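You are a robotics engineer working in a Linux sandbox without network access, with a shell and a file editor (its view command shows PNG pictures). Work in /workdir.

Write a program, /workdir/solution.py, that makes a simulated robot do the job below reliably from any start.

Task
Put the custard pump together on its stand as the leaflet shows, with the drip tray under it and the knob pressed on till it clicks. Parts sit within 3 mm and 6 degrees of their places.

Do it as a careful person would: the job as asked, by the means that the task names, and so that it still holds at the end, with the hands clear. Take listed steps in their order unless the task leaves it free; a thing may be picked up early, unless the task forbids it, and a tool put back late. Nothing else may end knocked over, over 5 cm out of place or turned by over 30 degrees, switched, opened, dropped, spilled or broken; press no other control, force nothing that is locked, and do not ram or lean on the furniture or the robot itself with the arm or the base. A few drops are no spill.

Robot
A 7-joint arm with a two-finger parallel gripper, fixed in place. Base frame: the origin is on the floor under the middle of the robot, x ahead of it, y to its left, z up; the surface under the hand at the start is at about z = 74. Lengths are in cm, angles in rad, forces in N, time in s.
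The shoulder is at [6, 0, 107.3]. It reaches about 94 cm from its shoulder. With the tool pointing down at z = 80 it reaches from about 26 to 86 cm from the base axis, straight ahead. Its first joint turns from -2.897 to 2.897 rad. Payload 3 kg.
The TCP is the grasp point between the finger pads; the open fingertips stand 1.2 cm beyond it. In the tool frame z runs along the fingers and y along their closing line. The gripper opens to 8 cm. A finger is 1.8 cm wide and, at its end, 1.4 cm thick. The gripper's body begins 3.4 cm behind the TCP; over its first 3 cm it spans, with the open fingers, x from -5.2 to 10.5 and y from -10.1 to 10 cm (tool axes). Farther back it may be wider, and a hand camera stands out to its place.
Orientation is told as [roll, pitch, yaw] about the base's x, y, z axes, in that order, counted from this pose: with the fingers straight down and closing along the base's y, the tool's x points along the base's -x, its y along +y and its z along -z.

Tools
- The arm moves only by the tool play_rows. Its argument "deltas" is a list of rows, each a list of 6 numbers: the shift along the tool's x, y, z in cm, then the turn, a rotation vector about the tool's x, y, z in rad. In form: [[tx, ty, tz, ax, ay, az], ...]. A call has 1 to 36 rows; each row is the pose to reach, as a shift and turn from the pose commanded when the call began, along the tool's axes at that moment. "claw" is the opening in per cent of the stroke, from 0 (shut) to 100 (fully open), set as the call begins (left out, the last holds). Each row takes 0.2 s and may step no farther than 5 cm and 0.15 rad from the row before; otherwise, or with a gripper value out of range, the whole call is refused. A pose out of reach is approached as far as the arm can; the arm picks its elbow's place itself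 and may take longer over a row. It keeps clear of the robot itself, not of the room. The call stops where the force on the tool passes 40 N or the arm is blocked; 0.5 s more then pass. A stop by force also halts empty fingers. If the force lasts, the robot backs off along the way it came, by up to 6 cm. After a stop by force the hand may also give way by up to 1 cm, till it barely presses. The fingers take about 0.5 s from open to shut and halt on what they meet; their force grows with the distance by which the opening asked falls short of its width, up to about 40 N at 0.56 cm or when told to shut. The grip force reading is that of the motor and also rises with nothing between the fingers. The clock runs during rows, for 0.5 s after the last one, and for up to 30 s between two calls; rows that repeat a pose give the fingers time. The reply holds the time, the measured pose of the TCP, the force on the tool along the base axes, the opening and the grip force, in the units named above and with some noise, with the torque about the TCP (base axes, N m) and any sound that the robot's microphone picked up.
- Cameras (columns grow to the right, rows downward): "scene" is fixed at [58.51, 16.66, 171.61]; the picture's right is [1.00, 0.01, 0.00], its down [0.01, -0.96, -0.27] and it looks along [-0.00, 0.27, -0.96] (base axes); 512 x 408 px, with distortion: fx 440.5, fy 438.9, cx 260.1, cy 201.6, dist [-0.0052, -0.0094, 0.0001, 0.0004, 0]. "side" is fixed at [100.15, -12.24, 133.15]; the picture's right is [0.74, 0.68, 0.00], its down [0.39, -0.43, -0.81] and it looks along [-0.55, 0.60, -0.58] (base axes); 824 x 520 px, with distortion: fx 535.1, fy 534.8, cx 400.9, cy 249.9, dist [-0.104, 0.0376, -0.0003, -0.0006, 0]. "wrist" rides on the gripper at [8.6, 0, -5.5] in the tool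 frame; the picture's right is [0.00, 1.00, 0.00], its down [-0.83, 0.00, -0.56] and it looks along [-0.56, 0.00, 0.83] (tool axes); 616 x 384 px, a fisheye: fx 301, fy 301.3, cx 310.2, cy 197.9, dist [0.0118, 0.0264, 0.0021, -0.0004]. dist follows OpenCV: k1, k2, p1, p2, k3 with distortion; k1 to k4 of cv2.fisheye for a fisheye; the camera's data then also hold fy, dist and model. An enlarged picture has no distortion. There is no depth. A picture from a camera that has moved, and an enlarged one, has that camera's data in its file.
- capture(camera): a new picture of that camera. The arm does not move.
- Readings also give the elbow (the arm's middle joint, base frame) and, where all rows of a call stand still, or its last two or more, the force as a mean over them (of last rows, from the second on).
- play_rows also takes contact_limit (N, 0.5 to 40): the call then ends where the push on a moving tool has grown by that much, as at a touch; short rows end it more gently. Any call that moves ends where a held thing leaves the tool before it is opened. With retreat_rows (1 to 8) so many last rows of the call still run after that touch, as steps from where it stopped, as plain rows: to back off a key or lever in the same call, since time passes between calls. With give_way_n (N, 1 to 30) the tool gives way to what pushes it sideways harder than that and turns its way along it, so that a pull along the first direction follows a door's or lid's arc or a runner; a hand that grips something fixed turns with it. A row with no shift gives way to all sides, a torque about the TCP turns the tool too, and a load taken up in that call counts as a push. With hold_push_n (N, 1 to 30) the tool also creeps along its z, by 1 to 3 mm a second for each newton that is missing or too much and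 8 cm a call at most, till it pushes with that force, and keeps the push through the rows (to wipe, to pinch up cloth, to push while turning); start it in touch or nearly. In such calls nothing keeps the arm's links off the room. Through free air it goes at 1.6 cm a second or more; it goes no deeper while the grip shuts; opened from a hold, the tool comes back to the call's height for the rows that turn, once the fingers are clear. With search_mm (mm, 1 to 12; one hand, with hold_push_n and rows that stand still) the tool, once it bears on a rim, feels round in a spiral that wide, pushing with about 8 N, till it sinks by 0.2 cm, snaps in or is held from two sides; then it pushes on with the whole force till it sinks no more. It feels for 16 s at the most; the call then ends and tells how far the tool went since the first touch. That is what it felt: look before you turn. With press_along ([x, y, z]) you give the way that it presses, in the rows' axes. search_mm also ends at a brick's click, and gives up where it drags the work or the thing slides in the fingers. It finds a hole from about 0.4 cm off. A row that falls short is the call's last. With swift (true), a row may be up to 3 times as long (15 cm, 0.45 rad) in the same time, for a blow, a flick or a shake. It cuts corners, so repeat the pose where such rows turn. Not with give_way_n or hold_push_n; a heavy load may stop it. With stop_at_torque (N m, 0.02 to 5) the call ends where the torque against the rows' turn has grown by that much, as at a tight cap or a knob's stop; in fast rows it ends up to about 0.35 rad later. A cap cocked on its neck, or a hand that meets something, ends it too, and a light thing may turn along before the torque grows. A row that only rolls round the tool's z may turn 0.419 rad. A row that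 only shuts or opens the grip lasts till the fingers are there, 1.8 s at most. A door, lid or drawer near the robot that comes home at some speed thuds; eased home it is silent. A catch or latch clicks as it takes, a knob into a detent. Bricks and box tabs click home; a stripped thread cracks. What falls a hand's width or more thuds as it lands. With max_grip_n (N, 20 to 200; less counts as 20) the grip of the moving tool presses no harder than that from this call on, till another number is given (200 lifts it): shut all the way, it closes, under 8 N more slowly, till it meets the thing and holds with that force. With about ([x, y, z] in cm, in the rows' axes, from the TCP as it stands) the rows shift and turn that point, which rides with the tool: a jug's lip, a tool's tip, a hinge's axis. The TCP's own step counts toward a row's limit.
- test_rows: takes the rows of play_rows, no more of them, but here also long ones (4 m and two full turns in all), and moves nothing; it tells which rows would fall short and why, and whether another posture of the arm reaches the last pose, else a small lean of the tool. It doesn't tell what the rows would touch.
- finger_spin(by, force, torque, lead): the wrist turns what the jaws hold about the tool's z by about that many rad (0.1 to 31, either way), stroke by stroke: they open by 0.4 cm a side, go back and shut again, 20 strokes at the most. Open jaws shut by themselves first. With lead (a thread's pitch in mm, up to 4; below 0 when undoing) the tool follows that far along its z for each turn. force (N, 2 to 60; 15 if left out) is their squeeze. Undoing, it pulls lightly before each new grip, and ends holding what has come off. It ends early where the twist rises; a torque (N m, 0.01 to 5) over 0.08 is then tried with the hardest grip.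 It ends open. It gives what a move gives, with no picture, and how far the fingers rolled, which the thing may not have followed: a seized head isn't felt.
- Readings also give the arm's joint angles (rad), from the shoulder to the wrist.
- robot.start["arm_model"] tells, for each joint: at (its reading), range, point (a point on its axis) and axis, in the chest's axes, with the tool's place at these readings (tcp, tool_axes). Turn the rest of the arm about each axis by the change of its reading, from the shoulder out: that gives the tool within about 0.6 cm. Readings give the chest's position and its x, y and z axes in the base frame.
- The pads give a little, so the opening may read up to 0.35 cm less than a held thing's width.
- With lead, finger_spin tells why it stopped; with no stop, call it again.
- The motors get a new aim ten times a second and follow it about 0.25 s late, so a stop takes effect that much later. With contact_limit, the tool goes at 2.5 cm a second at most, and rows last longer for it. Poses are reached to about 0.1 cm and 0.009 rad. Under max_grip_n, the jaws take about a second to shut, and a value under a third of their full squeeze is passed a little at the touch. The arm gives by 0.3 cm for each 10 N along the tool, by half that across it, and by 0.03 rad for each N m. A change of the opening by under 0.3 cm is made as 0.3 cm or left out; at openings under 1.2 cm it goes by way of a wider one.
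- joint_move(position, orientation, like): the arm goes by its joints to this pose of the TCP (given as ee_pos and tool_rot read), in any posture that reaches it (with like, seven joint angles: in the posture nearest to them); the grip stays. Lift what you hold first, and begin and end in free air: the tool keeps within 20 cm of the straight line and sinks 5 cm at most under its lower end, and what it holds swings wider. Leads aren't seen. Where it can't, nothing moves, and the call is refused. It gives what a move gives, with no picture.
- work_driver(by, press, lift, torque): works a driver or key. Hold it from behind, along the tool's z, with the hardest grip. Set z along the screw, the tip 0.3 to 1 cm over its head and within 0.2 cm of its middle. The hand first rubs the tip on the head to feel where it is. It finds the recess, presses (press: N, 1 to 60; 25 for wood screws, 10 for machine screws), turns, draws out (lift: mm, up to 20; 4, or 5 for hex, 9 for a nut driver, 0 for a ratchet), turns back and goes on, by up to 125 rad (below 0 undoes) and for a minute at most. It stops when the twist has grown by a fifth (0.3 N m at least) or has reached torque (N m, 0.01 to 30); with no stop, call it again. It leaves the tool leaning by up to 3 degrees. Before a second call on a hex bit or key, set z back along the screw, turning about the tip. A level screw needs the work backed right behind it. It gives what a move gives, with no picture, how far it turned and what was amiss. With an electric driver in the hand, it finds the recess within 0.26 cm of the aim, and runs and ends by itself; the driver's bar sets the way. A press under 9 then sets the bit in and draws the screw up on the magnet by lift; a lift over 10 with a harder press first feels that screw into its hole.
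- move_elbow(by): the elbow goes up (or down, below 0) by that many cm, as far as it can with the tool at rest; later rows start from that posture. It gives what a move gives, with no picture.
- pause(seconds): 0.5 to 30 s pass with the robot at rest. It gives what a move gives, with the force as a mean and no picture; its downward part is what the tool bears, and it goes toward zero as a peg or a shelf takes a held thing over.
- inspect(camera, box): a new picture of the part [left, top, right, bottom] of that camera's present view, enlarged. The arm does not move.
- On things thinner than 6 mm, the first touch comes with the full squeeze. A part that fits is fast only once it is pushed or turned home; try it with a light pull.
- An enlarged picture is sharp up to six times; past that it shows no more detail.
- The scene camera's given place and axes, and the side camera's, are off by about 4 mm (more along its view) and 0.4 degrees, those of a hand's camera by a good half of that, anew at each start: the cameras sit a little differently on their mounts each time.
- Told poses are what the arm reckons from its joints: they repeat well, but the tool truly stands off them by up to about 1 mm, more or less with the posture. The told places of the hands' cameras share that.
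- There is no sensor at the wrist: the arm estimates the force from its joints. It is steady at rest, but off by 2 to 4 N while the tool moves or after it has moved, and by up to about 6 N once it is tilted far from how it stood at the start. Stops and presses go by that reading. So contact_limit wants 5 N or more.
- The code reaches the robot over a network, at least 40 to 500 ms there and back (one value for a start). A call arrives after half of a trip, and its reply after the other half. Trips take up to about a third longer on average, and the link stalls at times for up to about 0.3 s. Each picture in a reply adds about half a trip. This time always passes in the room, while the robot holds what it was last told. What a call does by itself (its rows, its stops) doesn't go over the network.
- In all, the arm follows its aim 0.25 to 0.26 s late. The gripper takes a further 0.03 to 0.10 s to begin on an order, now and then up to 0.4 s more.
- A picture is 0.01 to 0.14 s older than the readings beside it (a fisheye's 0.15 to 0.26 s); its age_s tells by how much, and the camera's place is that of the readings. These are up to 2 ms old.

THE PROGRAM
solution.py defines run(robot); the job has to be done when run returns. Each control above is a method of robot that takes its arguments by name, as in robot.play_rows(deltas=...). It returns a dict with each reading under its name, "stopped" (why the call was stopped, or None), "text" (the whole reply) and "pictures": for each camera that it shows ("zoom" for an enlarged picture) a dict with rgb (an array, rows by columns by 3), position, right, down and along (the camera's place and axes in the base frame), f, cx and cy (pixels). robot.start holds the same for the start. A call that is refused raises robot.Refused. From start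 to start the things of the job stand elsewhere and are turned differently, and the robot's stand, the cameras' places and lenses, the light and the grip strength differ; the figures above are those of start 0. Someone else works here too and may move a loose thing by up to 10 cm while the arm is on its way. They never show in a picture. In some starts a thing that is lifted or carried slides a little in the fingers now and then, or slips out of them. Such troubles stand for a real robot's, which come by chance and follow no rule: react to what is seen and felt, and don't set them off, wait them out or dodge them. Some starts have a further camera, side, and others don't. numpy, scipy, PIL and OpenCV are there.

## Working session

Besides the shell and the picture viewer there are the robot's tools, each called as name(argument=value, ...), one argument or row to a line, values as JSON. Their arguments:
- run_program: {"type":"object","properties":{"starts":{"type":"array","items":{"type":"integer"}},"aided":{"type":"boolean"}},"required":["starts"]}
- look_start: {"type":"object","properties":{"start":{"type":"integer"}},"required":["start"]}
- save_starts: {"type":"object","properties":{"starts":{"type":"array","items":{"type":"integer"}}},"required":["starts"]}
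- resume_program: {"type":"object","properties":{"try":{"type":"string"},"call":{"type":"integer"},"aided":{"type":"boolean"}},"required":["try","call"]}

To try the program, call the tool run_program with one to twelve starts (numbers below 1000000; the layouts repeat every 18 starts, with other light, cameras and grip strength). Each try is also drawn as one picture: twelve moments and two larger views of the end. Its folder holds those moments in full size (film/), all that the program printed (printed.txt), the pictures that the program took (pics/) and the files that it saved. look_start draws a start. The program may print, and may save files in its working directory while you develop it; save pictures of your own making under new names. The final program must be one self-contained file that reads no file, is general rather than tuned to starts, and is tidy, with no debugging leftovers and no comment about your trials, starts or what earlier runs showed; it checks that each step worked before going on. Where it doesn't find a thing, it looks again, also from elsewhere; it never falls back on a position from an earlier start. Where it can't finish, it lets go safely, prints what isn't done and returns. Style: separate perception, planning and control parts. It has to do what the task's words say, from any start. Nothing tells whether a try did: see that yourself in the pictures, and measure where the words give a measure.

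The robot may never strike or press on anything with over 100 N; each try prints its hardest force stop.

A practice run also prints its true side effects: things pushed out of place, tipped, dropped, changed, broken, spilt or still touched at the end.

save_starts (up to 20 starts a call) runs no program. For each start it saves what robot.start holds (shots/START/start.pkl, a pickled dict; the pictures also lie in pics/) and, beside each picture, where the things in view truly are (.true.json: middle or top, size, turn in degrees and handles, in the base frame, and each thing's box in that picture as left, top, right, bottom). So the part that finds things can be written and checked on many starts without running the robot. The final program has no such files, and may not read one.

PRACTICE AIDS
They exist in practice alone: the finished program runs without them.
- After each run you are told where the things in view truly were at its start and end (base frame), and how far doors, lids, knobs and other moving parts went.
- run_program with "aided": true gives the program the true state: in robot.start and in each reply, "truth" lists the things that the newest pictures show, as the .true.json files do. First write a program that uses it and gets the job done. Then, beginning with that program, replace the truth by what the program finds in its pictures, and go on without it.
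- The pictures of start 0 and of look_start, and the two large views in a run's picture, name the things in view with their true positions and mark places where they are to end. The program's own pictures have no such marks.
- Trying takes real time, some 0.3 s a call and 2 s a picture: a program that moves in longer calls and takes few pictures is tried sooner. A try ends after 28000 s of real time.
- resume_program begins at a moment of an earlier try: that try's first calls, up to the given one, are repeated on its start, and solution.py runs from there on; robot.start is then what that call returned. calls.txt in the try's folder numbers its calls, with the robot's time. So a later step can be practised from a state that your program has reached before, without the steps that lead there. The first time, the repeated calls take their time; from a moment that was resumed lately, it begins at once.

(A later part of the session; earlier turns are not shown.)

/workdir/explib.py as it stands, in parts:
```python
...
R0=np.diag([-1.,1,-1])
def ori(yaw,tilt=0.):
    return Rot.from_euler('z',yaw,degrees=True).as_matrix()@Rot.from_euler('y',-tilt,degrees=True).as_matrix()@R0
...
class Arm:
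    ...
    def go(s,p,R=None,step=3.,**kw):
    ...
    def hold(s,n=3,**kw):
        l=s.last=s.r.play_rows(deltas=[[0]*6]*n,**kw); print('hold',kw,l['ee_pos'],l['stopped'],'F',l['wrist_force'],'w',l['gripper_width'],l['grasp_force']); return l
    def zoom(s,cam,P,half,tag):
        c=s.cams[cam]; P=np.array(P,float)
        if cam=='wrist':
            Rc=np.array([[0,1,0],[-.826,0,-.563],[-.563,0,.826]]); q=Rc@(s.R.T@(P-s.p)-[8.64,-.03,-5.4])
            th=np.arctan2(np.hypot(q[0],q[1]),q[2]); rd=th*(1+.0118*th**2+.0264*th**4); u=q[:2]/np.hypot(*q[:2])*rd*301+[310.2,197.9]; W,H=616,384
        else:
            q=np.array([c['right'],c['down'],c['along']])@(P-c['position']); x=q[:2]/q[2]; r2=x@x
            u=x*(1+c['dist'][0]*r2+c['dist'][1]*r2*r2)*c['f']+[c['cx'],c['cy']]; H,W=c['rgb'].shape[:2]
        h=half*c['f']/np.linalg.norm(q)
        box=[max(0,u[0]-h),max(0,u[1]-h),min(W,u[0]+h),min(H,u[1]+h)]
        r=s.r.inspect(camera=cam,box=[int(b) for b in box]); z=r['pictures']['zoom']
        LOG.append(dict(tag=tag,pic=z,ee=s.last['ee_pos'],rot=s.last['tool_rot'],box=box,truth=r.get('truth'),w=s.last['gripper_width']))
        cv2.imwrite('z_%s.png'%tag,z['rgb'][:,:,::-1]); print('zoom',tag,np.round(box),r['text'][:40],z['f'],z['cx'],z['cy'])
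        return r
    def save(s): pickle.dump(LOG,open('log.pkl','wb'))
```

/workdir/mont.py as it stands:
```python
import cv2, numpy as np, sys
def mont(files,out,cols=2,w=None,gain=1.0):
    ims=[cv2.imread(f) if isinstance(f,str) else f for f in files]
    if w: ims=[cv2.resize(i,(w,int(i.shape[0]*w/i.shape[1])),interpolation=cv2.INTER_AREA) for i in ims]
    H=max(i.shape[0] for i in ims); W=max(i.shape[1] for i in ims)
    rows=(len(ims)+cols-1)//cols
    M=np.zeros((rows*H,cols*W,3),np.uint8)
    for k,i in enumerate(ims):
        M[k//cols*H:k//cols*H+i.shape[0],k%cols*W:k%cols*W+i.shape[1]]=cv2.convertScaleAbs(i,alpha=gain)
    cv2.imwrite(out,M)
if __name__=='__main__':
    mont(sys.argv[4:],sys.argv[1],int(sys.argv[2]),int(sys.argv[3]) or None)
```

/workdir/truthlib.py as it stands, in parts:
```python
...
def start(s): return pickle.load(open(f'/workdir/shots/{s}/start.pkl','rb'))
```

View /workdir/pics/a.png

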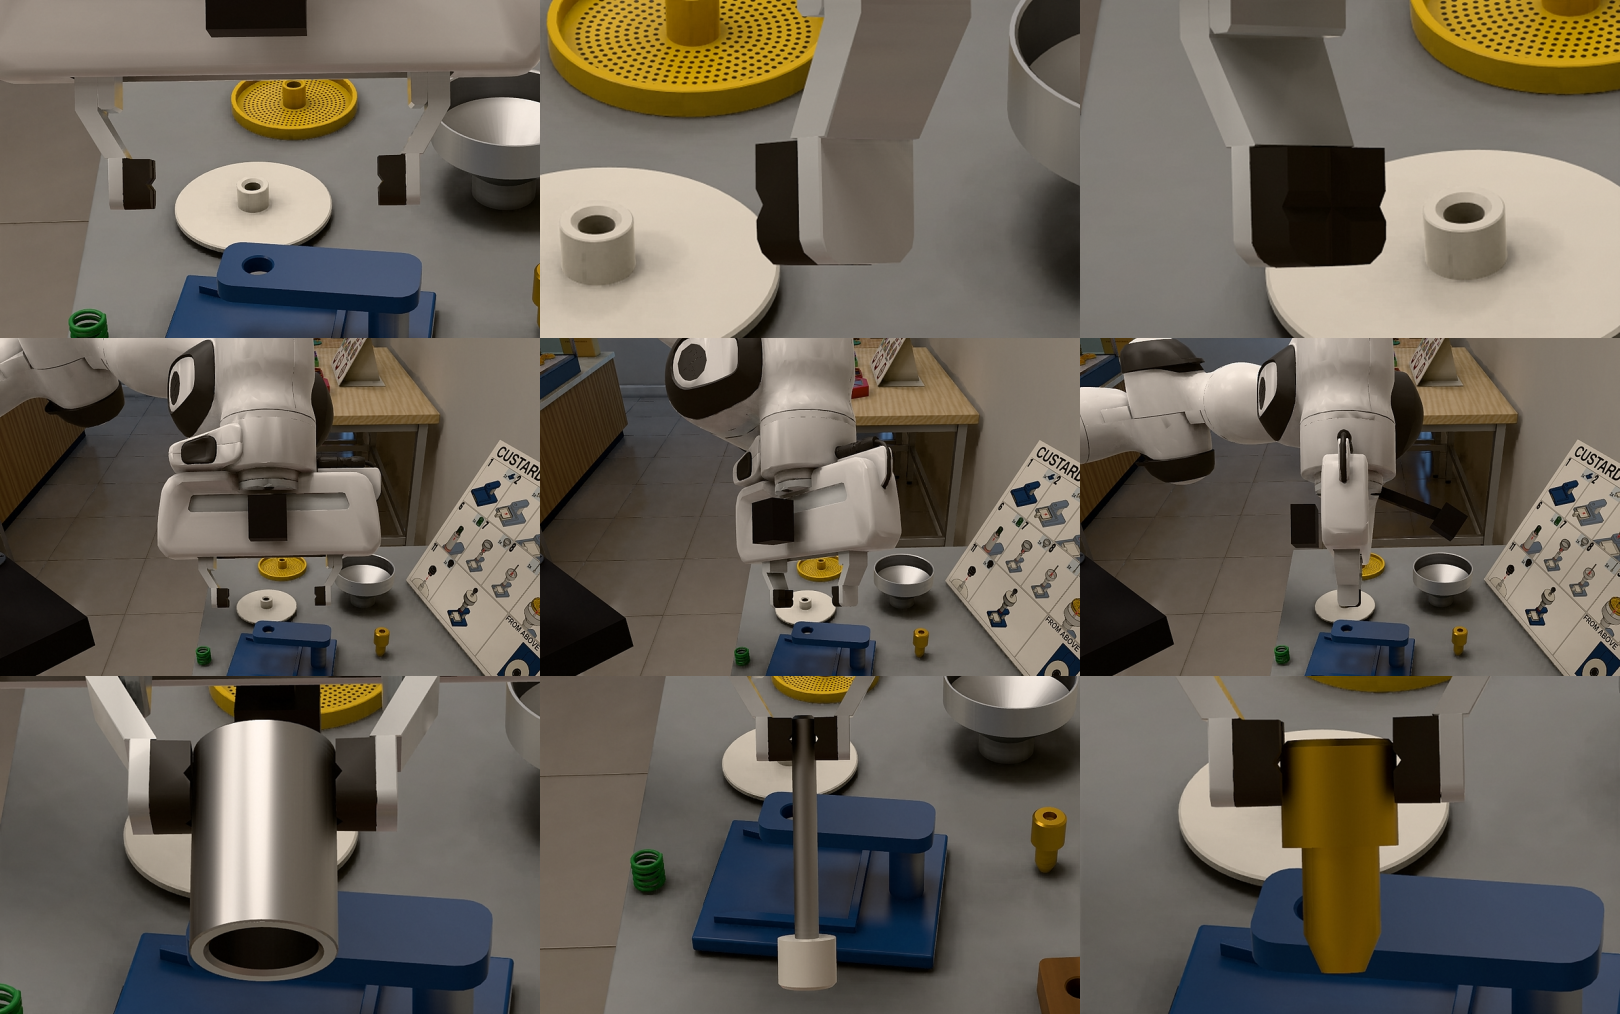

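View /workdir/pics/b.png

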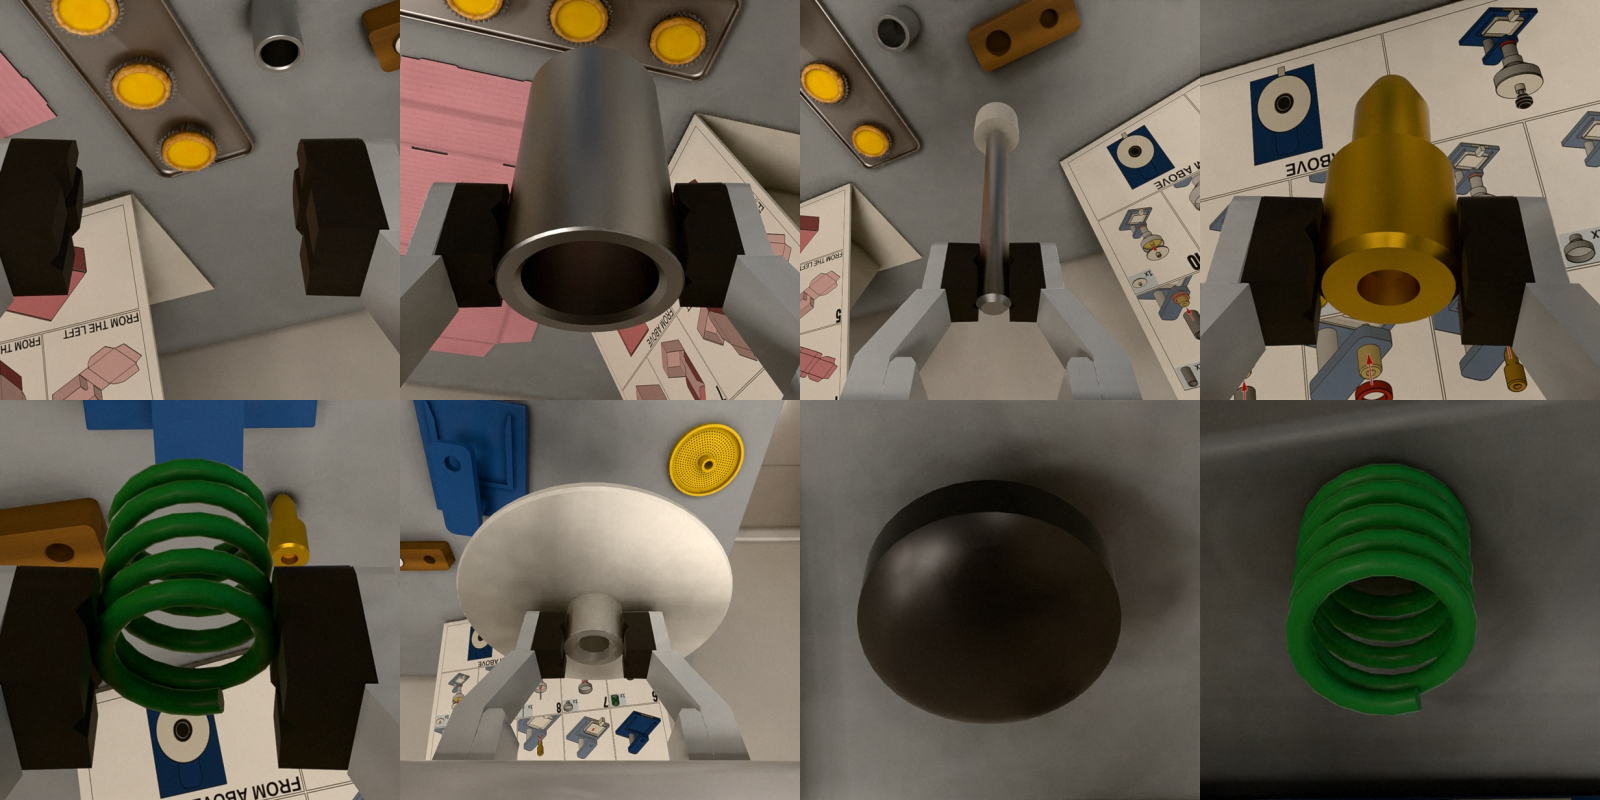

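```bash
cd /workdir; python3 - <<'E'
s=open('explib.py').read()
s=s.replace("    def zoom(","""    def upd(s,l):
        s.last=l; s.p=np.array(l['ee_pos']); s.R=Rot.from_euler('xyz',l['tool_rot']).as_matrix()@R0
    def jm(s,p,R):
        az=np.arctan2(p[1],p[0]-6); e=Rot.from_matrix(R@R0.T).as_euler('xyz')
        l=s.r.joint_move(position=[float(x) for x in p],orientation=list(e),like=[az,.3,0,1.8,0,1.0,float((az-e[2]+.8+np.pi)%(2*np.pi)-np.pi-.8)]); s.upd(l); print('jm',p,l['ee_pos'],l['stopped'],l['joint angles'],l['clock'])
    def elbow(s,by=30):
        q=s.last['joint angles']; e=s.last['elbow']; l=s.r.move_elbow(by=by); s.upd(l); print('elbow',q,e,'->',l['joint angles'],l['elbow'],l['ee_pos'],l['stopped'],l['clock'],l['text'][-150:])
    def zoom(""")
open('explib.py','w').write(s)
E
cat explib.py > solution.py; cat >> solution.py <<'E'
def run(robot):
    a=Arm(robot)
    T={t['name'].split()[-1]:np.array(t['centre']) for t in robot.start['truth'] if t['name']!='narrow tray'}
    S=np.array([68,18,104.])
    def show(n,off,z,yaw,half,claw=60,shut=0,tls=(35,62)):
        P=np.r_[T[n][:2]+off,z]
        a.go([a.p[0],a.p[1],99]); a.jm([P[0],P[1],99],ori(yaw)); a.hold(1,claw=claw)
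        a.go(P+[0,0,5],ori(yaw)); a.zoom('wrist',T[n],half,n+'_pre')
        a.go(P+[0,0,2],ori(yaw)); a.go(P,ori(yaw),step=.7); a.go(P,ori(yaw)); a.hold(claw=shut); a.go(P+[0,0,2],step=1); a.go([P[0],P[1],104])
        c=ori(yaw).T@(T[n]-P)
        a.zoom('wrist',a.p+a.R@c,half,n+'_held')
        for tl in tls:
            a.go(S,ori(-46,tl)); a.zoom('side',a.p+a.R@c,half,n+'_side%d'%tl)
        a.go(S,ori(0,0)); a.elbow()
        a.go([P[0],P[1],100],ori(yaw)); a.go(P+[0,0,3],ori(yaw)); a.go(P+[0,0,.05],ori(yaw),step=.6); a.hold(claw=claw); a.go(P+[0,0,3],step=1)
    o=np.zeros(2)
    P=np.r_[T['ring'][:2],75.35]
    a.jm(P+[0,0,15],ori(20)); a.go(P+[0,0,3],ori(20),claw=60)
    for c in (44,42,40,37):
        a.go(P,ori(20),step=.7); a.go(P,ori(20)); a.hold(claw=c); a.go(P+[0,0,2],step=1); a.hold(); a.zoom('wrist',a.p-[0,0,1.5],3,'ring%d'%c);  a.go(P,ori(20),step=.7); a.hold(claw=60); a.go(P+[0,0,2],step=1)
    show('knob',o,76.6,45,3,60); show('sieve',o,76.2,55,6,tls=(35,))
    show('hopper',5.2*np.array([np.cos(np.radians(-45)),np.sin(np.radians(-45))]),80.6,45,7.5,40,tls=(35,62,85))
    show('tray',4.0*np.array([np.cos(np.radians(-43)),np.sin(np.radians(-43))]),75.6,137,7.5,40,tls=(35,))
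    a.go(a.p+[0,0,20])
    for k,(y,t) in enumerate([(36,0),(126,0),(-54,0),(36,-25)]):
        R=ori(y,t); p=T['stand']-R@(np.array([8.64,0,-5.4])+27*np.array([-np.sin(.6),0,np.cos(.6)]))
        a.jm(p,R); a.zoom('wrist',T['stand'],10.5,'stand%d'%k)
        if k in (0,3): a.zoom('wrist',[49.4,33.8,81.6],3,'hole%d'%k)
    a.jm([60,30,100],ori(30))
    for d in ([.03,0,0],[.05,0,0],[-.05,0,0],[0,.05,0],[0,.1,0],[0,-.1,0],[0,0,.05],[0,0,0],[0,0,0]):
        p=a.p.copy(); l=robot.play_rows(deltas=[list(a.R.T@d)+[0,0,0]]); a.upd(l); print(d,np.round(a.p-p,2),l['tool_rot'])
    a.save()
E
```

```text
(no output)
```

run_program(
  starts=[0],
  aided=true,
)

```text
start 0: the program ran to its end; ended at 253 s after 149 calls; force stops 0; side effects: none; picture: runs/006_start0/film.png
truly, at the start (base frame, cm): custard pump stand middle [51.3, 35.2, 77.8], turned -54.0 degrees; drip tray middle [66.1, 18.0, 74.9], turned 47.0 degrees; pump nozzle middle [60.6, 48.2, 76.4], turned 175.0 degrees; seal ring middle [60.5, 12.2, 74.4], turned 54.0 degrees; pump barrel middle [76.7, 24.2, 76.6], turned 83.0 degrees; plunger spring middle [40.9, 28.0, 75.3], turned 61.0 degrees; custard hopper middle [49.0, 58.6, 77.6], turned -26.0 degrees; pump plunger middle [74.7, 34.2, 80.1], turned -45.0 degrees; custard sieve middle [29.8, 57.0, 75.0], turned -117.0 degrees; hopper lid middle [38.0, 44.7, 75.3], turned -53.0 degrees; plunger knob middle [68.8, 26.8, 75.3], turned -26.0 degrees; pump parts holder middle [72.7, 36.1, 75.1], turned -45.0 degrees
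truly, at the end (base frame, cm): custard pump stand middle [51.3, 35.2, 77.8], turned -54.0 degrees; drip tray middle [66.2, 18.0, 74.9], turned 47.0 degrees; pump nozzle middle [60.6, 48.2, 76.4], turned 175.0 degrees; seal ring middle [60.6, 12.2, 74.4], turned 54.0 degrees; pump barrel middle [76.7, 24.2, 76.6], turned 83.0 degrees; plunger spring middle [40.9, 28.0, 75.3], turned 61.0 degrees; custard hopper middle [49.1, 58.5, 77.6], turned -26.0 degrees; pump plunger middle [74.7, 34.2, 80.1], turned -45.0 degrees; custard sieve middle [29.8, 56.9, 75.0], turned -116.0 degrees; hopper lid middle [38.0, 44.7, 75.3], turned -53.0 degrees; plunger knob middle [68.9, 26.9, 75.3], turned -25.0 degrees; pump parts holder middle [72.7, 36.1, 75.1], turned -45.0 degrees; tartlet middle [79.8, 11.2, 75.5], turned -175.0 degrees; tartlet middle [73.8, 5.2, 75.5], turned 135.0 degrees; tartlet middle [85.7, 17.1, 75.5], turned -125.0 degrees; narrow tray middle [82.7, 14.1, 74.4], turned -45.0 degrees
3.97] None 207.5 t of reach, approached as far as the arm can: row 1
chest position: [0.0, 0.0, 107.31]
chest axes: [[1.0, 0.0, 0.0], [0.0, 1.0, 0.0], [0.0, 0.0, 1.0]]
go [ 69.03  15.27 100.  ] -> [69.11, 15.27, 100.05] [-0.003 -0.002  0.006] None F [0.0, 0.9, -0.5] w 1.33 40.3 q [-0.799, 1.297, 1.651]
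go [69.03 15.27 78.6 ] -> [69.0, 15.19, 78.6] [ 0.    -0.002 -0.002] None F [0.0, 0.6, -0.3] w 1.33 39.4 q [-0.766, 1.456, 1.314]
go [69.03 15.27 75.65] -> [69.05, 15.32, 75.71] [ 0.003  0.003 -0.002] None F [-0.1, 0.2, 0.5] w 1.33 39.6 q [-0.724, 1.435, 1.229]
hold {'claw': 40} [69.07, 15.28, 75.61] None F [0.3, 2.1, 0.3] w 3.22 0.2
go [69.03 15.27 78.6 ] -> [69.03, 15.21, 78.53] [0.002 0.    0.   ] None F [-0.4, 0.9, -1.0] w 3.22 0.0 q [-0.742, 1.389, 1.258]
go [69.03 15.21 98.53] -> [68.93, 15.14, 98.56] [-0. -0. -0.] None F [-0.3, -0.5, -0.2] w 3.22 0.0 q [-0.808, 1.194, 1.546]
jm [45.9561622  31.31747458 94.6840616 ] [45.93, 31.29, 94.67] None [0.614, 0.059, 0.051, 2.349, -0.003, 0.733, 0.037] 226.2
zoom stand0 [193.  82. 427. 316.] 2.38 times; it has an f, cx and cy of it 716.2 308.3 307.5
zoom hole0 [270. 161. 350. 241.] 7.51 times; it has an f, cx and cy of it 2260.3 312.9 284.1
jm [55.18252542 29.8561622  94.6840616 ] [55.18, 29.84, 94.64] None [0.419, 0.237, 0.129, 2.103, -0.04, 0.805, -1.627] 230.5
zoom stand1 [193.  81. 428. 316.] 2.38 times; it has an f, cx and cy of it 716.2 308.3 307.5
jm [47.41747458 40.5438378  94.6840616 ] [47.37, 40.48, 94.65] None [0.984, 0.253, -0.216, 2.086, 0.072, 0.815, 1.67] 236.5
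zoom stand2 [195.  81. 430. 315.] 2.37 times; it has an f, cx and cy of it 712.6 302.6 308.9
jm [52.22958928 35.87538615 95.89369668] [52.23, 35.85, 95.91] None [0.672, 0.489, -0.019, 1.63, 0.019, 1.456, 0.014] 240.4
zoom stand3 [193.  81. 428. 315.] 2.38 times; it has an f, cx and cy of it 715.9 308.5 310.4
zoom hole3 [271. 136. 350. 215.] 7.63 times; it has an f, cx and cy of it 2297.9 309.4 487.0
jm [60, 30, 100] [60.0, 30.0, 99.98] None [0.578, 0.278, -0.077, 1.89, 0.028, 0.974, -0.038] 243.2
[0.03, 0, 0] [-0.01  0.01  0.01] [0.002, 0.0, 0.527]
[0.05, 0, 0] [0.1  0.02 0.  ] [0.002, 0.002, 0.527]
[-0.05, 0, 0] [-0.09 -0.01  0.03] [0.002, 0.0, 0.527]
[0, 0.05, 0] [-0.01 -0.01 -0.02] [0.002, 0.0, 0.527]
[0, 0.1, 0] [ 0.01  0.11 -0.01] [0.002, 0.0, 0.527]
[0, -0.1, 0] [ 0.01 -0.09  0.04] [0.002, 0.0, 0.527]
[0, 0, 0.05] [ 0.    0.   -0.01] [0.002, 0.0, 0.527]
[0, 0, 0] [0. 0. 0.] [0.002, 0.0, 0.527]
[0, 0, 0] [0. 0. 0.] [0.002, 0.0, 0.527]
```

```bash
cd /workdir/runs/006_start0; grep '^hold\|^elbow' printed.txt | cut -c1-230 | grep -v "'claw': [46]0} .* w [34]\.[27]. 0\.[01]" | head -30;  python3 ../../mont.py ../../pics/a.png 3 540 z_knob_side35.png z_knob_side62.png z_tray_side35.png z_hopper_side35.png z_hopper_side62.png z_hopper_side85.png;  python3 ../../mont.py ../../pics/b.png 4 400 z_ring44.png z_ring42.png z_ring40.png z_ring37.png z_knob_held.png z_hopper_held.png z_tray_held.png z_hole0.png
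```

```text
hold {'claw': 44} [60.57, 12.15, 75.3] None F [0.0, 0.0, 0.2] w 3.56 2.3
hold {} [60.44, 12.23, 77.42] None F [-0.2, -1.3, -0.7] w 3.56 1.9
hold {'claw': 60} [60.56, 12.19, 75.42] None F [-1.1, 1.1, -0.1] w 4.8 0.0
hold {'claw': 42} [60.55, 12.2, 75.31] None F [0.5, -0.4, 0.8] w 3.41 3.1
hold {} [60.46, 12.19, 77.34] None F [-0.2, 0.2, 0.3] w 3.38 1.8
hold {'claw': 40} [60.44, 12.15, 75.33] None F [-0.1, -0.2, 2.4] w 3.22 2.4
hold {} [60.55, 12.18, 77.32] None F [0.0, -0.1, 0.5] w 3.22 2.6
hold {'claw': 60} [60.56, 12.21, 75.39] None F [0.4, -0.5, 1.1] w 4.84 0.3
hold {'claw': 37} [60.53, 12.23, 75.34] None F [-0.9, 1.4, 1.7] w 3.01 3.5
hold {} [60.49, 12.22, 77.32] None F [0.2, 0.7, -0.8] w 3.01 2.4
hold {'claw': 60} [60.5, 12.15, 75.34] None F [-0.9, 0.4, 1.5] w 4.8 0.1
hold {'claw': 60} [68.78, 26.79, 99.01] None F [0.3, 1.7, 0.7] w 4.8 0.1
hold {'claw': 0} [68.83, 26.84, 76.56] None F [-0.6, 1.0, 0.1] w 3.63 39.9
elbow [0.515, 0.326, -0.26, 1.724, 0.091, 1.1, 0.229] [22.39, 6.88, 134.7] -> [0.515, 0.326, -0.26, 1.724, 0.089, 1.098, 0.23] [22.39, 6.88, 134.7] [67.96, 18.02, 104.02] None 83.8 t of reach, approached as far as the arm can: row
hold {'claw': 60} [68.81, 26.83, 76.64] None F [-1.0, -0.1, 0.1] w 4.84 0.1
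hold {'claw': 60} [29.8, 56.99, 99.0] None F [-0.9, 1.7, 0.8] w 4.84 0.0
hold {'claw': 0} [29.89, 57.02, 76.15] None F [-0.2, 0.9, 0.8] w 1.67 40.6
elbow [0.475, 0.326, -0.218, 1.721, 0.086, 1.1, 0.23] [22.59, 6.49, 134.6] -> [0.475, 0.326, -0.218, 1.723, 0.084, 1.098, 0.234] [22.61, 6.5, 134.69] [68.0, 18.05, 103.94] None 122.3 t of reach, approached as far as the arm can: r
hold {'claw': 40} [52.68, 54.97, 99.0] None F [-0.1, 0.4, 1.5] w 3.19 0.0
hold {'claw': 0} [52.65, 54.88, 80.6] None F [-1.3, 0.7, 1.2] w 0.37 39.7
elbow [0.841, 0.382, -0.639, 1.721, 0.243, 1.117, 0.127] [21.61, 10.1, 134.09] -> [0.59, 0.339, -0.349, 1.717, 0.127, 1.11, 0.201] [22.39, 7.61, 134.51] [67.96, 17.97, 103.97] None 167.3 t of reach, approached as far as the arm ca
hold {'claw': 40} [52.67, 54.84, 80.65] None F [-1.3, 0.2, 1.0] w 3.16 0.2
hold {'claw': 40} [69.03, 15.27, 98.98] None F [-0.2, 0.8, 0.0] w 3.16 0.0
hold {'claw': 0} [69.08, 15.29, 75.69] None F [0.4, -0.5, 0.0] w 1.33 40.2
elbow [-0.586, 1.114, 1.587, 1.641, -1.545, 1.909, -3.639] [34.11, -8.81, 121.4] -> [-0.585, 1.114, 1.587, 1.641, -1.545, 1.909, -3.639] [34.11, -8.81, 121.4] [68.24, 17.34, 103.97] None 207.5 t of reach, approached as far as the 
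hold {'claw': 40} [69.07, 15.28, 75.61] None F [0.3, 2.1, 0.3] w 3.22 0.2
```

View /workdir/pics/a.png

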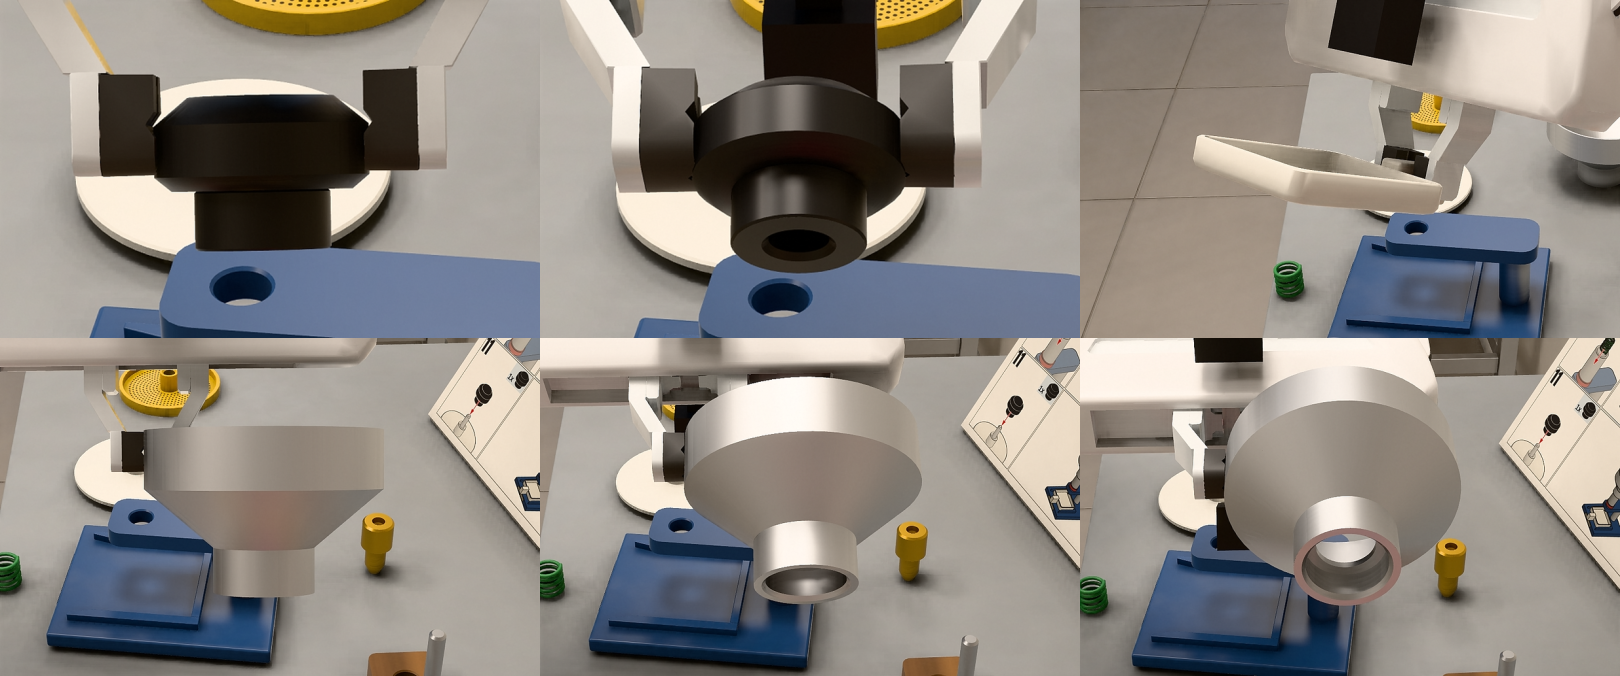

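View /workdir/pics/b.png

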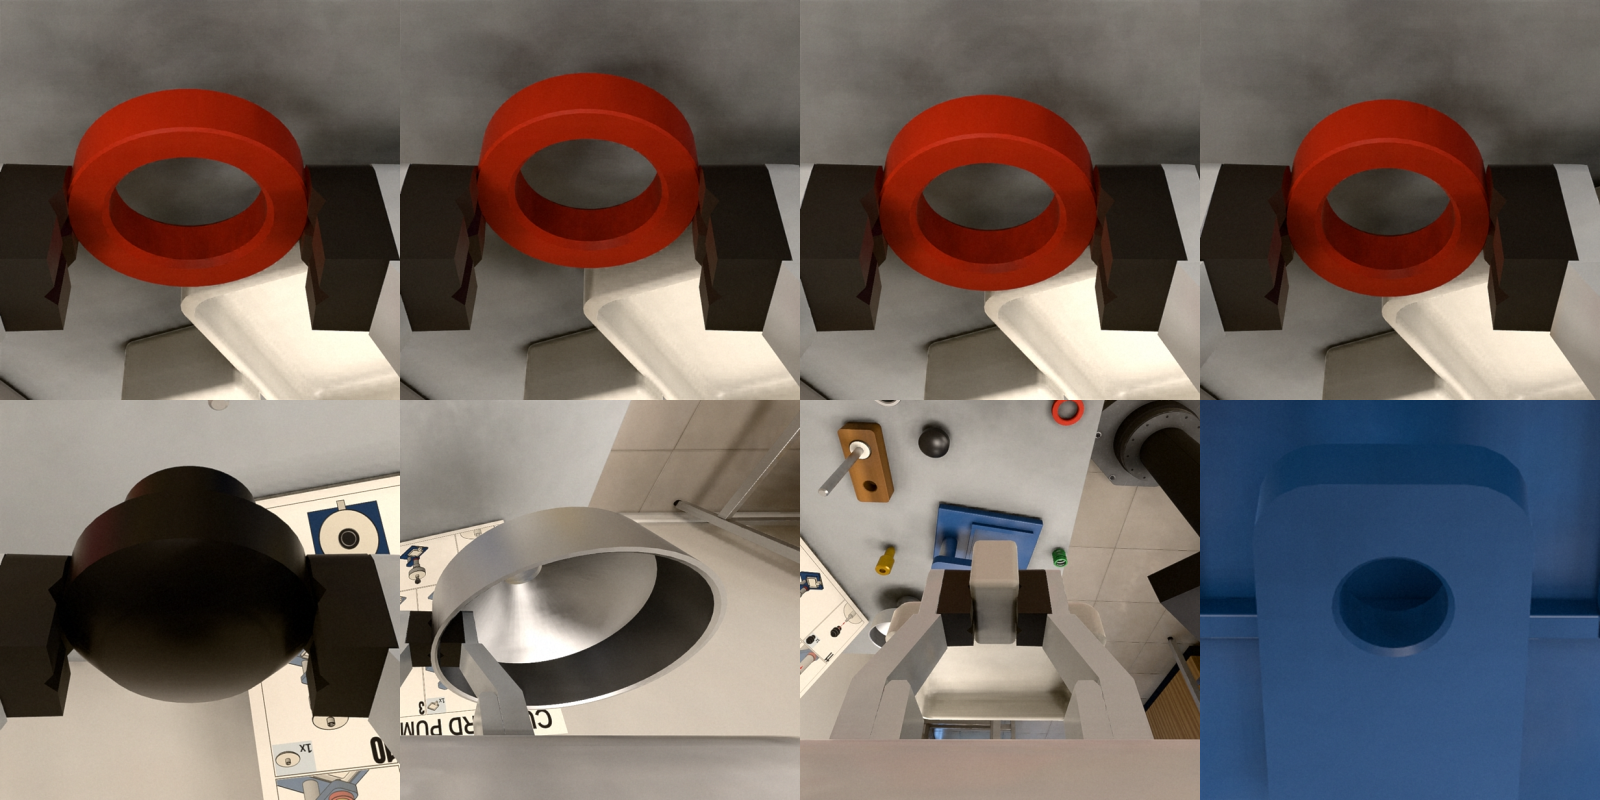

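```bash
mkdir -p /workdir/src; cd /workdir/src; cat > a_head.py <<'E'
"""Assembles the custard pump on its stand. Lengths are in cm, angles in rad, forces in N."""

import itertools
from dataclasses import dataclass, field

import cv2
import numpy as np
from scipy.optimize import least_squares
from scipy.spatial.transform import Rotation

UP = np.array([0.0, 0.0, 1.0])


class Trouble(Exception):
    """A step did not work out; the message says what was seen or felt."""


# ======================================================================================
# Poses (4 x 4 matrices)
# ======================================================================================

def pose(position=(0, 0, 0), rotation=None):
    matrix = np.eye(4)
    matrix[:3, 3] = position
    if rotation is not None:
        matrix[:3, :3] = rotation
    return matrix


def turn(rotation_vector):
    return cv2.Rodrigues(np.array(rotation_vector, float))[0]


def turn_vector(rotation):
    return Rotation.from_matrix(rotation[:3, :3]).as_rotvec()


def upright(x, y, z, yaw=0.0):
    return pose((x, y, z), turn(UP * yaw))


def inverse(matrix):
    return pose(-matrix[:3, :3].T @ matrix[:3, 3], matrix[:3, :3].T)


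def carry(matrix, points):
    return np.asarray(points, float) @ matrix[:3, :3].T + matrix[:3, 3]


def shifted(matrix, shift):
    return pose(matrix[:3, 3] + shift, matrix[:3, :3])


def blend(first, last, share):
    spin = turn_vector(first[:3, :3].T @ last[:3, :3])
    return pose(first[:3, 3] + share * (last[:3, 3] - first[:3, 3]),
                first[:3, :3] @ turn(share * spin))


def gap(first, last):
    """Distance and angle between two poses."""
    return (np.linalg.norm(last[:3, 3] - first[:3, 3]),
            np.linalg.norm(turn_vector(first[:3, :3].T @ last[:3, :3])))


def unit(vectors):
    vectors = np.asarray(vectors, float)
    return vectors / np.maximum(np.linalg.norm(vectors, axis=-1, keepdims=True), 1e-9)


def wrap(angle):
    return (angle + np.pi) % (2 * np.pi) - np.pi


def heading(vector):
    return np.arctan2(vector[1], vector[0])


def lean(matrix):
    """Angle between a pose's z axis and the vertical."""
    return np.arccos(np.clip(matrix[2, 2], -1, 1))


def turn_onto(source, target):
    """The smallest rotation that takes one direction to another."""
    axis = np.cross(source, target)
    return turn(unit(axis) * np.arctan2(np.linalg.norm(axis), np.dot(source, target)))

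E
cat > b_shapes.py <<'E'

# ======================================================================================
# Shapes: each tells how far points are from it and which edges a camera would see
# ======================================================================================

class Turned:
    """A solid of revolution about z, from its outline of (radius, height) corners.

    Corners listed in `smooth` are too blunt to show as an edge.
    """

    CELL = 0.02

    def __init__(self, outline, smooth=()):
        self.outline = np.array(outline, float)
        self.radius, self.height = self.outline.max(axis=0)
        self.rims = [corner for index, corner in enumerate(self.outline)
                     if corner[0] > 0 and index not in smooth]
        self.section = np.zeros((int(self.height / self.CELL) + 3, int(self.radius / self.CELL) + 3),
                                np.uint8)
        cv2.fillPoly(self.section, [np.int32(np.round(self.outline / self.CELL))], 1)
        self.section = cv2.erode(self.section, np.ones((3, 3), np.uint8))

    def contains(self, points):
        column = np.int32(np.hypot(points[..., 0], points[..., 1]) / self.CELL + 0.5)
        row = np.int32(np.floor(points[..., 2] / self.CELL + 0.5))
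        within = (row > 0) & (row < self.section.shape[0]) & (column < self.section.shape[1])
        return within & (self.section[row * within, column * within] > 0)

    def edges(self, eye, spacing):
        """Points and directions of the rims, and of the outline as seen from `eye`."""
        points, directions = [], []
        for radius, height in self.rims:
            angle = np.linspace(0, 2 * np.pi, int(2 * np.pi * radius / spacing) + 4, endpoint=False)
            points.append(np.c_[radius * np.cos(angle), radius * np.sin(angle), height + 0 * angle])
            directions.append(np.c_[-np.sin(angle), np.cos(angle), 0 * angle])
        for low, high in zip(self.outline, np.roll(self.outline, -1, axis=0)):
            out, rise = high - low
            if rise < 0.25 or min(low[0], high[0]) == 0:
                continue
            cosine = (low[0] + out / rise * (eye[2] - low[1])) / max(np.hypot(*eye[:2]), 1e-6)
            if abs(cosine) >= 1:
                continue
            count = int(np.hypot(out, rise) / spacing) + 1
            radius, height = (low + (np.arange(count)[:, None] + 0.5) / count * (high - low)).T
            for angle in heading(eye) + np.array([-1, 1]) * np.arccos(cosine):
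                points.append(np.c_[radius * np.cos(angle), radius * np.sin(angle), height])
                directions.append(np.tile(unit([out * np.cos(angle), out * np.sin(angle), rise]),
                                          (count, 1)))
        return np.vstack(points), np.vstack(directions)


@dataclass
class Slab:
    """An upright prism over a rectangle with rounded corners, hollow if `wall` is given."""

    x: tuple
    y: tuple
    z: tuple
    corner: float = 0.0
    wall: float = 0.0

    def _sideways(self, points):
        across = np.abs(points[..., 0] - np.mean(self.x)) - np.ptp(self.x) / 2 + self.corner
        along = np.abs(points[..., 1] - np.mean(self.y)) - np.ptp(self.y) / 2 + self.corner
        return (np.hypot(np.maximum(across, 0), np.maximum(along, 0))
                + np.minimum(np.maximum(across, along), 0) - self.corner)

    def distance(self, points):
        side = self._sideways(points)
        level = np.abs(points[..., 2] - np.mean(self.z)) - np.ptp(self.z) / 2
        return np.hypot(np.maximum(side, 0), np.maximum(level, 0)) + np.minimum(np.maximum(side, level), 0)

    def contains(self, points):
        side = self._sideways(points)
        solid = (side < -0.03) & (points[..., 2] > self.z[0] + 0.03) & (points[..., 2] < self.z[1] - 0.03)
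        return solid & (side > 0.03 - self.wall) if self.wall else solid

    def border(self, spacing, inset=0.0):
        """Points and directions round the rectangle."""
        radius = max(self.corner - inset, 0.0)
        keep = inset + radius
        (left, right), (near, far) = self.x, self.y
        centres = np.array([[right - keep, far - keep], [left + keep, far - keep],
                            [left + keep, near + keep], [right - keep, near + keep]])
        points, angles = [], []
        for index, centre in enumerate(centres):
            count = int(radius * np.pi / 2 / spacing)
            arc = (index + (np.arange(count) + 0.5) / max(count, 1)) * np.pi / 2
            run = centres[(index + 1) % 4] - centre
            count = int(np.linalg.norm(run) / spacing)
            share = (np.arange(count)[:, None] + 0.5) / max(count, 1)
            angles += [arc, np.full(count, (index + 1) * np.pi / 2)]
            points += [np.tile(centre, (len(arc), 1)), centre + share * run]
        angle = np.concatenate(angles)
        return (np.vstack(points) + radius * np.c_[np.cos(angle), np.sin(angle)],
                np.c_[-np.sin(angle), np.cos(angle), 0 * angle])

    def edges(self, eye, spacing):
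        loops = [(0.0, self.z[0]), (0.0, self.z[1])] + ([(self.wall, self.z[1])] if self.wall else [])
        points, directions = [], []
        for inset, height in loops:
            flat, along = self.border(spacing, inset)
            points.append(np.c_[flat, np.full(len(flat), height)])
            directions.append(along)
        return np.vstack(points), np.vstack(directions)


class Built:
    """Several shapes, each at its own pose, that move as one."""

    def __init__(self, *members):
        self.members = [member if isinstance(member, tuple) else (member, np.eye(4)) for member in members]

    def contains(self, points):
        return np.any([shape.contains(carry(np.linalg.inv(place), points))
                       for shape, place in self.members], axis=0)

    def edges(self, eye, spacing):
        points, directions = [], []
        for shape, place in self.members:
            at, along = shape.edges(carry(np.linalg.inv(place), eye), spacing)
            points.append(carry(place, at))
            directions.append(along @ place[:3, :3].T)
        return np.vstack(points), np.vstack(directions)

E
cat > d_view.py <<'E'

# ======================================================================================
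# Perception: pictures and fitting shapes to their edges
# ======================================================================================

class View:
    """A picture with its camera. `mount` corrects the told camera pose, in the camera's axes."""

    def __init__(self, picture, mount=None):
        self.rgb = np.ascontiguousarray(picture["rgb"][..., :3])
        self.size = np.array(self.rgb.shape[1::-1])
        axes = np.column_stack([picture[name] for name in ("right", "down", "along")])
        self.told = pose(picture["position"], Rotation.from_matrix(axes).as_matrix())
        self.camera = self.told if mount is None else self.told @ mount
        self.focal = np.array([picture["f"], picture.get("fy", picture["f"])])
        self.middle = np.array([picture["cx"], picture["cy"]])
        self.lens = picture.get("model")
        self.dist = picture.get("dist")
        self._slopes = {}

    @property
    def eye(self):
        return self.camera[:3, 3]

    def pixels(self, local):
        """Pixels of points given in the camera's axes."""
        flat = local[..., :2] / np.maximum(local[..., 2:], 1e-3)
        squared = np.sum(flat ** 2, axis=-1, keepdims=True)
        if self.lens == "fisheye":
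            angle = np.arctan(np.sqrt(squared))
            bent = angle * (1 + sum(k * angle ** (2 * n + 2) for n, k in enumerate(self.dist)))
            flat = flat * bent / np.maximum(np.sqrt(squared), 1e-9)
        elif self.lens:
            k1, k2, p1, p2, k3 = self.dist
            squared = np.minimum(squared, 1.5)
            skew = np.array([p2, p1])
            flat = (flat * (1 + squared * (k1 + squared * (k2 + squared * k3)) + 2 * (flat @ skew)[..., None])
                    + skew * squared)
        return flat * self.focal + self.middle

    def project(self, points):
        return self.pixels(carry(inverse(self.camera), points))

    def shows(self, pixels, margin=2):
        return np.all((pixels >= margin) & (pixels <= self.size - 1 - margin), axis=-1)

    def scale(self, point):
        """Pixels per cm at a point."""
        return self.focal[0] / max(carry(inverse(self.camera), point)[2], 1.0)

    def slopes(self, blur):
        """The colour gradient's second moments (xx, xy, yy) at each pixel."""
        blur = max(0.8, round(blur * 2) / 2)
        if blur not in self._slopes:
            soft = cv2.GaussianBlur(np.float32(self.rgb), (0, 0), blur)
            across = cv2.Sobel(soft, -1, 1, 0, scale=blur * 2.5 / 8)
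            down = cv2.Sobel(soft, -1, 0, 1, scale=blur * 2.5 / 8)
            self._slopes[blur] = np.dstack([(across * across).mean(axis=2), (across * down).mean(axis=2),
                                            (down * down).mean(axis=2)])
        return self._slopes[blur]


def sample(image, pixels):
    """Image values at fractional pixels, given as a 2-D array of pairs."""
    pixels = np.float32(pixels)
    return cv2.remap(image, pixels[..., 0], pixels[..., 1], cv2.INTER_LINEAR, borderMode=cv2.BORDER_REPLICATE)


def hidden(points, eye, shape, depth=14.0):
    """Which points the shape hides from the eye."""
    steps = np.concatenate([np.arange(0.06, 1.0, 0.05), np.arange(1.0, depth, 0.12)])
    return shape.contains(points[:, None] + unit(eye - points)[:, None] * steps[:, None]).any(axis=1)


class Tracing:
    """The edges of a shape that one view shows, at a supposed pose of the shape."""

    def __init__(self, view, shape, place, screens=None, count=260):
        self.view = view
        eye = carry(inverse(place), view.eye)
        length = len(shape.edges(eye, 0.3)[0]) * 0.3
        points, directions = shape.edges(eye, max(length / count / 2, 2.0 / view.scale(place[:3, 3])))
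        shown = view.shows(view.project(carry(place, points)), 4)
        shown[shown] = ~hidden(points[shown], eye, shape)
        if screens is not None and shown.any():
            shown[shown] = ~hidden(carry(place, points[shown]), view.eye, screens, 25.0)
        self.points, self.directions = points[shown], directions[shown]

    def pixels(self, place):
        return self.view.project(carry(place, self.points))

    def normals(self, place):
        along = unit(self.view.project(carry(place, self.points + 0.01 * self.directions)) - self.pixels(place))
        return along[:, ::-1] * [1, -1]

    def agreement(self, place, others, blur):
        """For each of the other poses, the mean sign of a matching edge under the traced points."""
        if not len(self.points):
            return np.zeros(len(others))
        across, down = np.float32(self.normals(place)).T
        to_camera = inverse(self.view.camera) @ others
        local = self.points @ to_camera[:, :3, :3].transpose(0, 2, 1) + to_camera[:, None, :3, 3]
        xx, xy, yy = np.moveaxis(sample(self.view.slopes(blur), self.view.pixels(local)), -1, 0)
        strength = np.sqrt(xx + yy + 1e-6)
        aligned = (xx * across ** 2 + 2 * xy * across * down + yy * down ** 2) / strength ** 2
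        return np.mean((aligned ** 4 - 0.27) * strength / (strength + 12), axis=1)

    def nearest_edges(self, place, reach):
        """Pixels, normals and weights of the best edge within reach of each traced point."""
        pixels, normals = self.pixels(place), self.normals(place)
        steps = np.arange(-np.ceil(reach) - 2, np.ceil(reach) + 2.1, 0.5)
        lines = pixels[:, None] + steps[:, None] * normals[:, None]
        soft = cv2.GaussianBlur(np.float32(self.view.rgb), (0, 0), 0.7)
        beside = normals[:, None, ::-1] * [1, -1]
        colours = np.mean([sample(soft, lines + side * beside) for side in (-2, -1, 0, 1, 2)], axis=0)
        slope = np.sqrt(np.mean((colours[:, 4:] - colours[:, :-4]) ** 2, axis=2))
        before, here, after = slope[:, :-2], slope[:, 1:-1], slope[:, 2:]
        steps = steps[3:-3]
        merit = np.where((here >= before) & (here > after), np.sqrt(here), 0) * np.exp(-(steps / reach) ** 2)
        best = (np.arange(len(pixels)), merit.argmax(axis=1))
        curve = np.minimum(before[best] - 2 * here[best] + after[best], -1e-6)
        offset = steps[best[1]] + np.clip(0.25 * (before[best] - after[best]) / curve, -0.5, 0.5)
        strength = np.where(merit[best] > 0, np.maximum(here[best] - 1.5, 0), 0)
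        return pixels + offset[:, None] * normals, normals, strength / (strength + 6)

E
cd ..; cat > measure.py <<'E'
import pickle
for f in ('a_head','b_shapes','d_view'): exec(open(f'/workdir/src/{f}.py').read())
L={}
for r in ('004','005','006'):
    try:
        for e in pickle.load(open(f'/workdir/runs/{r}_start0/log.pkl','rb')): L[r+e['tag']]=e
    except Exception as x: print(r,x)
def draw(view,pts,out=None,col=(255,0,255),k=1):
    im=cv2.resize(view.rgb[:,:,::-1],None,fx=k,fy=k,interpolation=cv2.INTER_CUBIC) if out is None else out
    for u in pts: cv2.circle(im,tuple(np.int32(np.round(((u+.5)*k-.5)*16))),10,col,-1,cv2.LINE_AA,4)
    return im
E
python3 - <<'E'
exec(open('/workdir/measure.py').read())
import json,glob
print(len(L))
lid=Turned([(0.55,0.5),(5.4,0.5),(5.4,0.9),(5.3,1.0),(1.1,1.0),(1.1,2.6),(0.75,2.6),(0.55,2.4)],smooth=(0,4))
ims=[]
for k in range(9):
    v=View(L['004lid%d'%k]['pic']); P=upright(38,44.7,74)
    t=Tracing(v,lid,P)
    g=np.arange(-.6,.61,.04); O=np.array([shifted(P,[x,y,0]) for x in g for y in g])
    s=t.agreement(P,O,1.5); b=O[s.argmax()]; print(k,b[:2,3],s.max(),len(t.points))
    ims.append(draw(v,t.pixels(b)))
import mont; mont.mont(ims[:2]+ims[6:7],'pics/a.png',3,None)
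E
```

```text
005 [Errno 2] No such file or directory: '/workdir/runs/005_start0/log.pkl'
81
0 [37.96 44.34] 0.48523393 424
1 [38.36 44.58] 0.51584154 424
2 [38.24 44.94] 0.53635544 423
3 [38.32 44.62] 0.5002072 379
4 [37.92 44.34] 0.4950764 380
5 [37.72 44.74] 0.49667084 424
6 [37.68 44.78] 0.50375974 395
7 [37.84 44.26] 0.4837855 397
8 [37.88 44.3 ] 0.5173505 431
```

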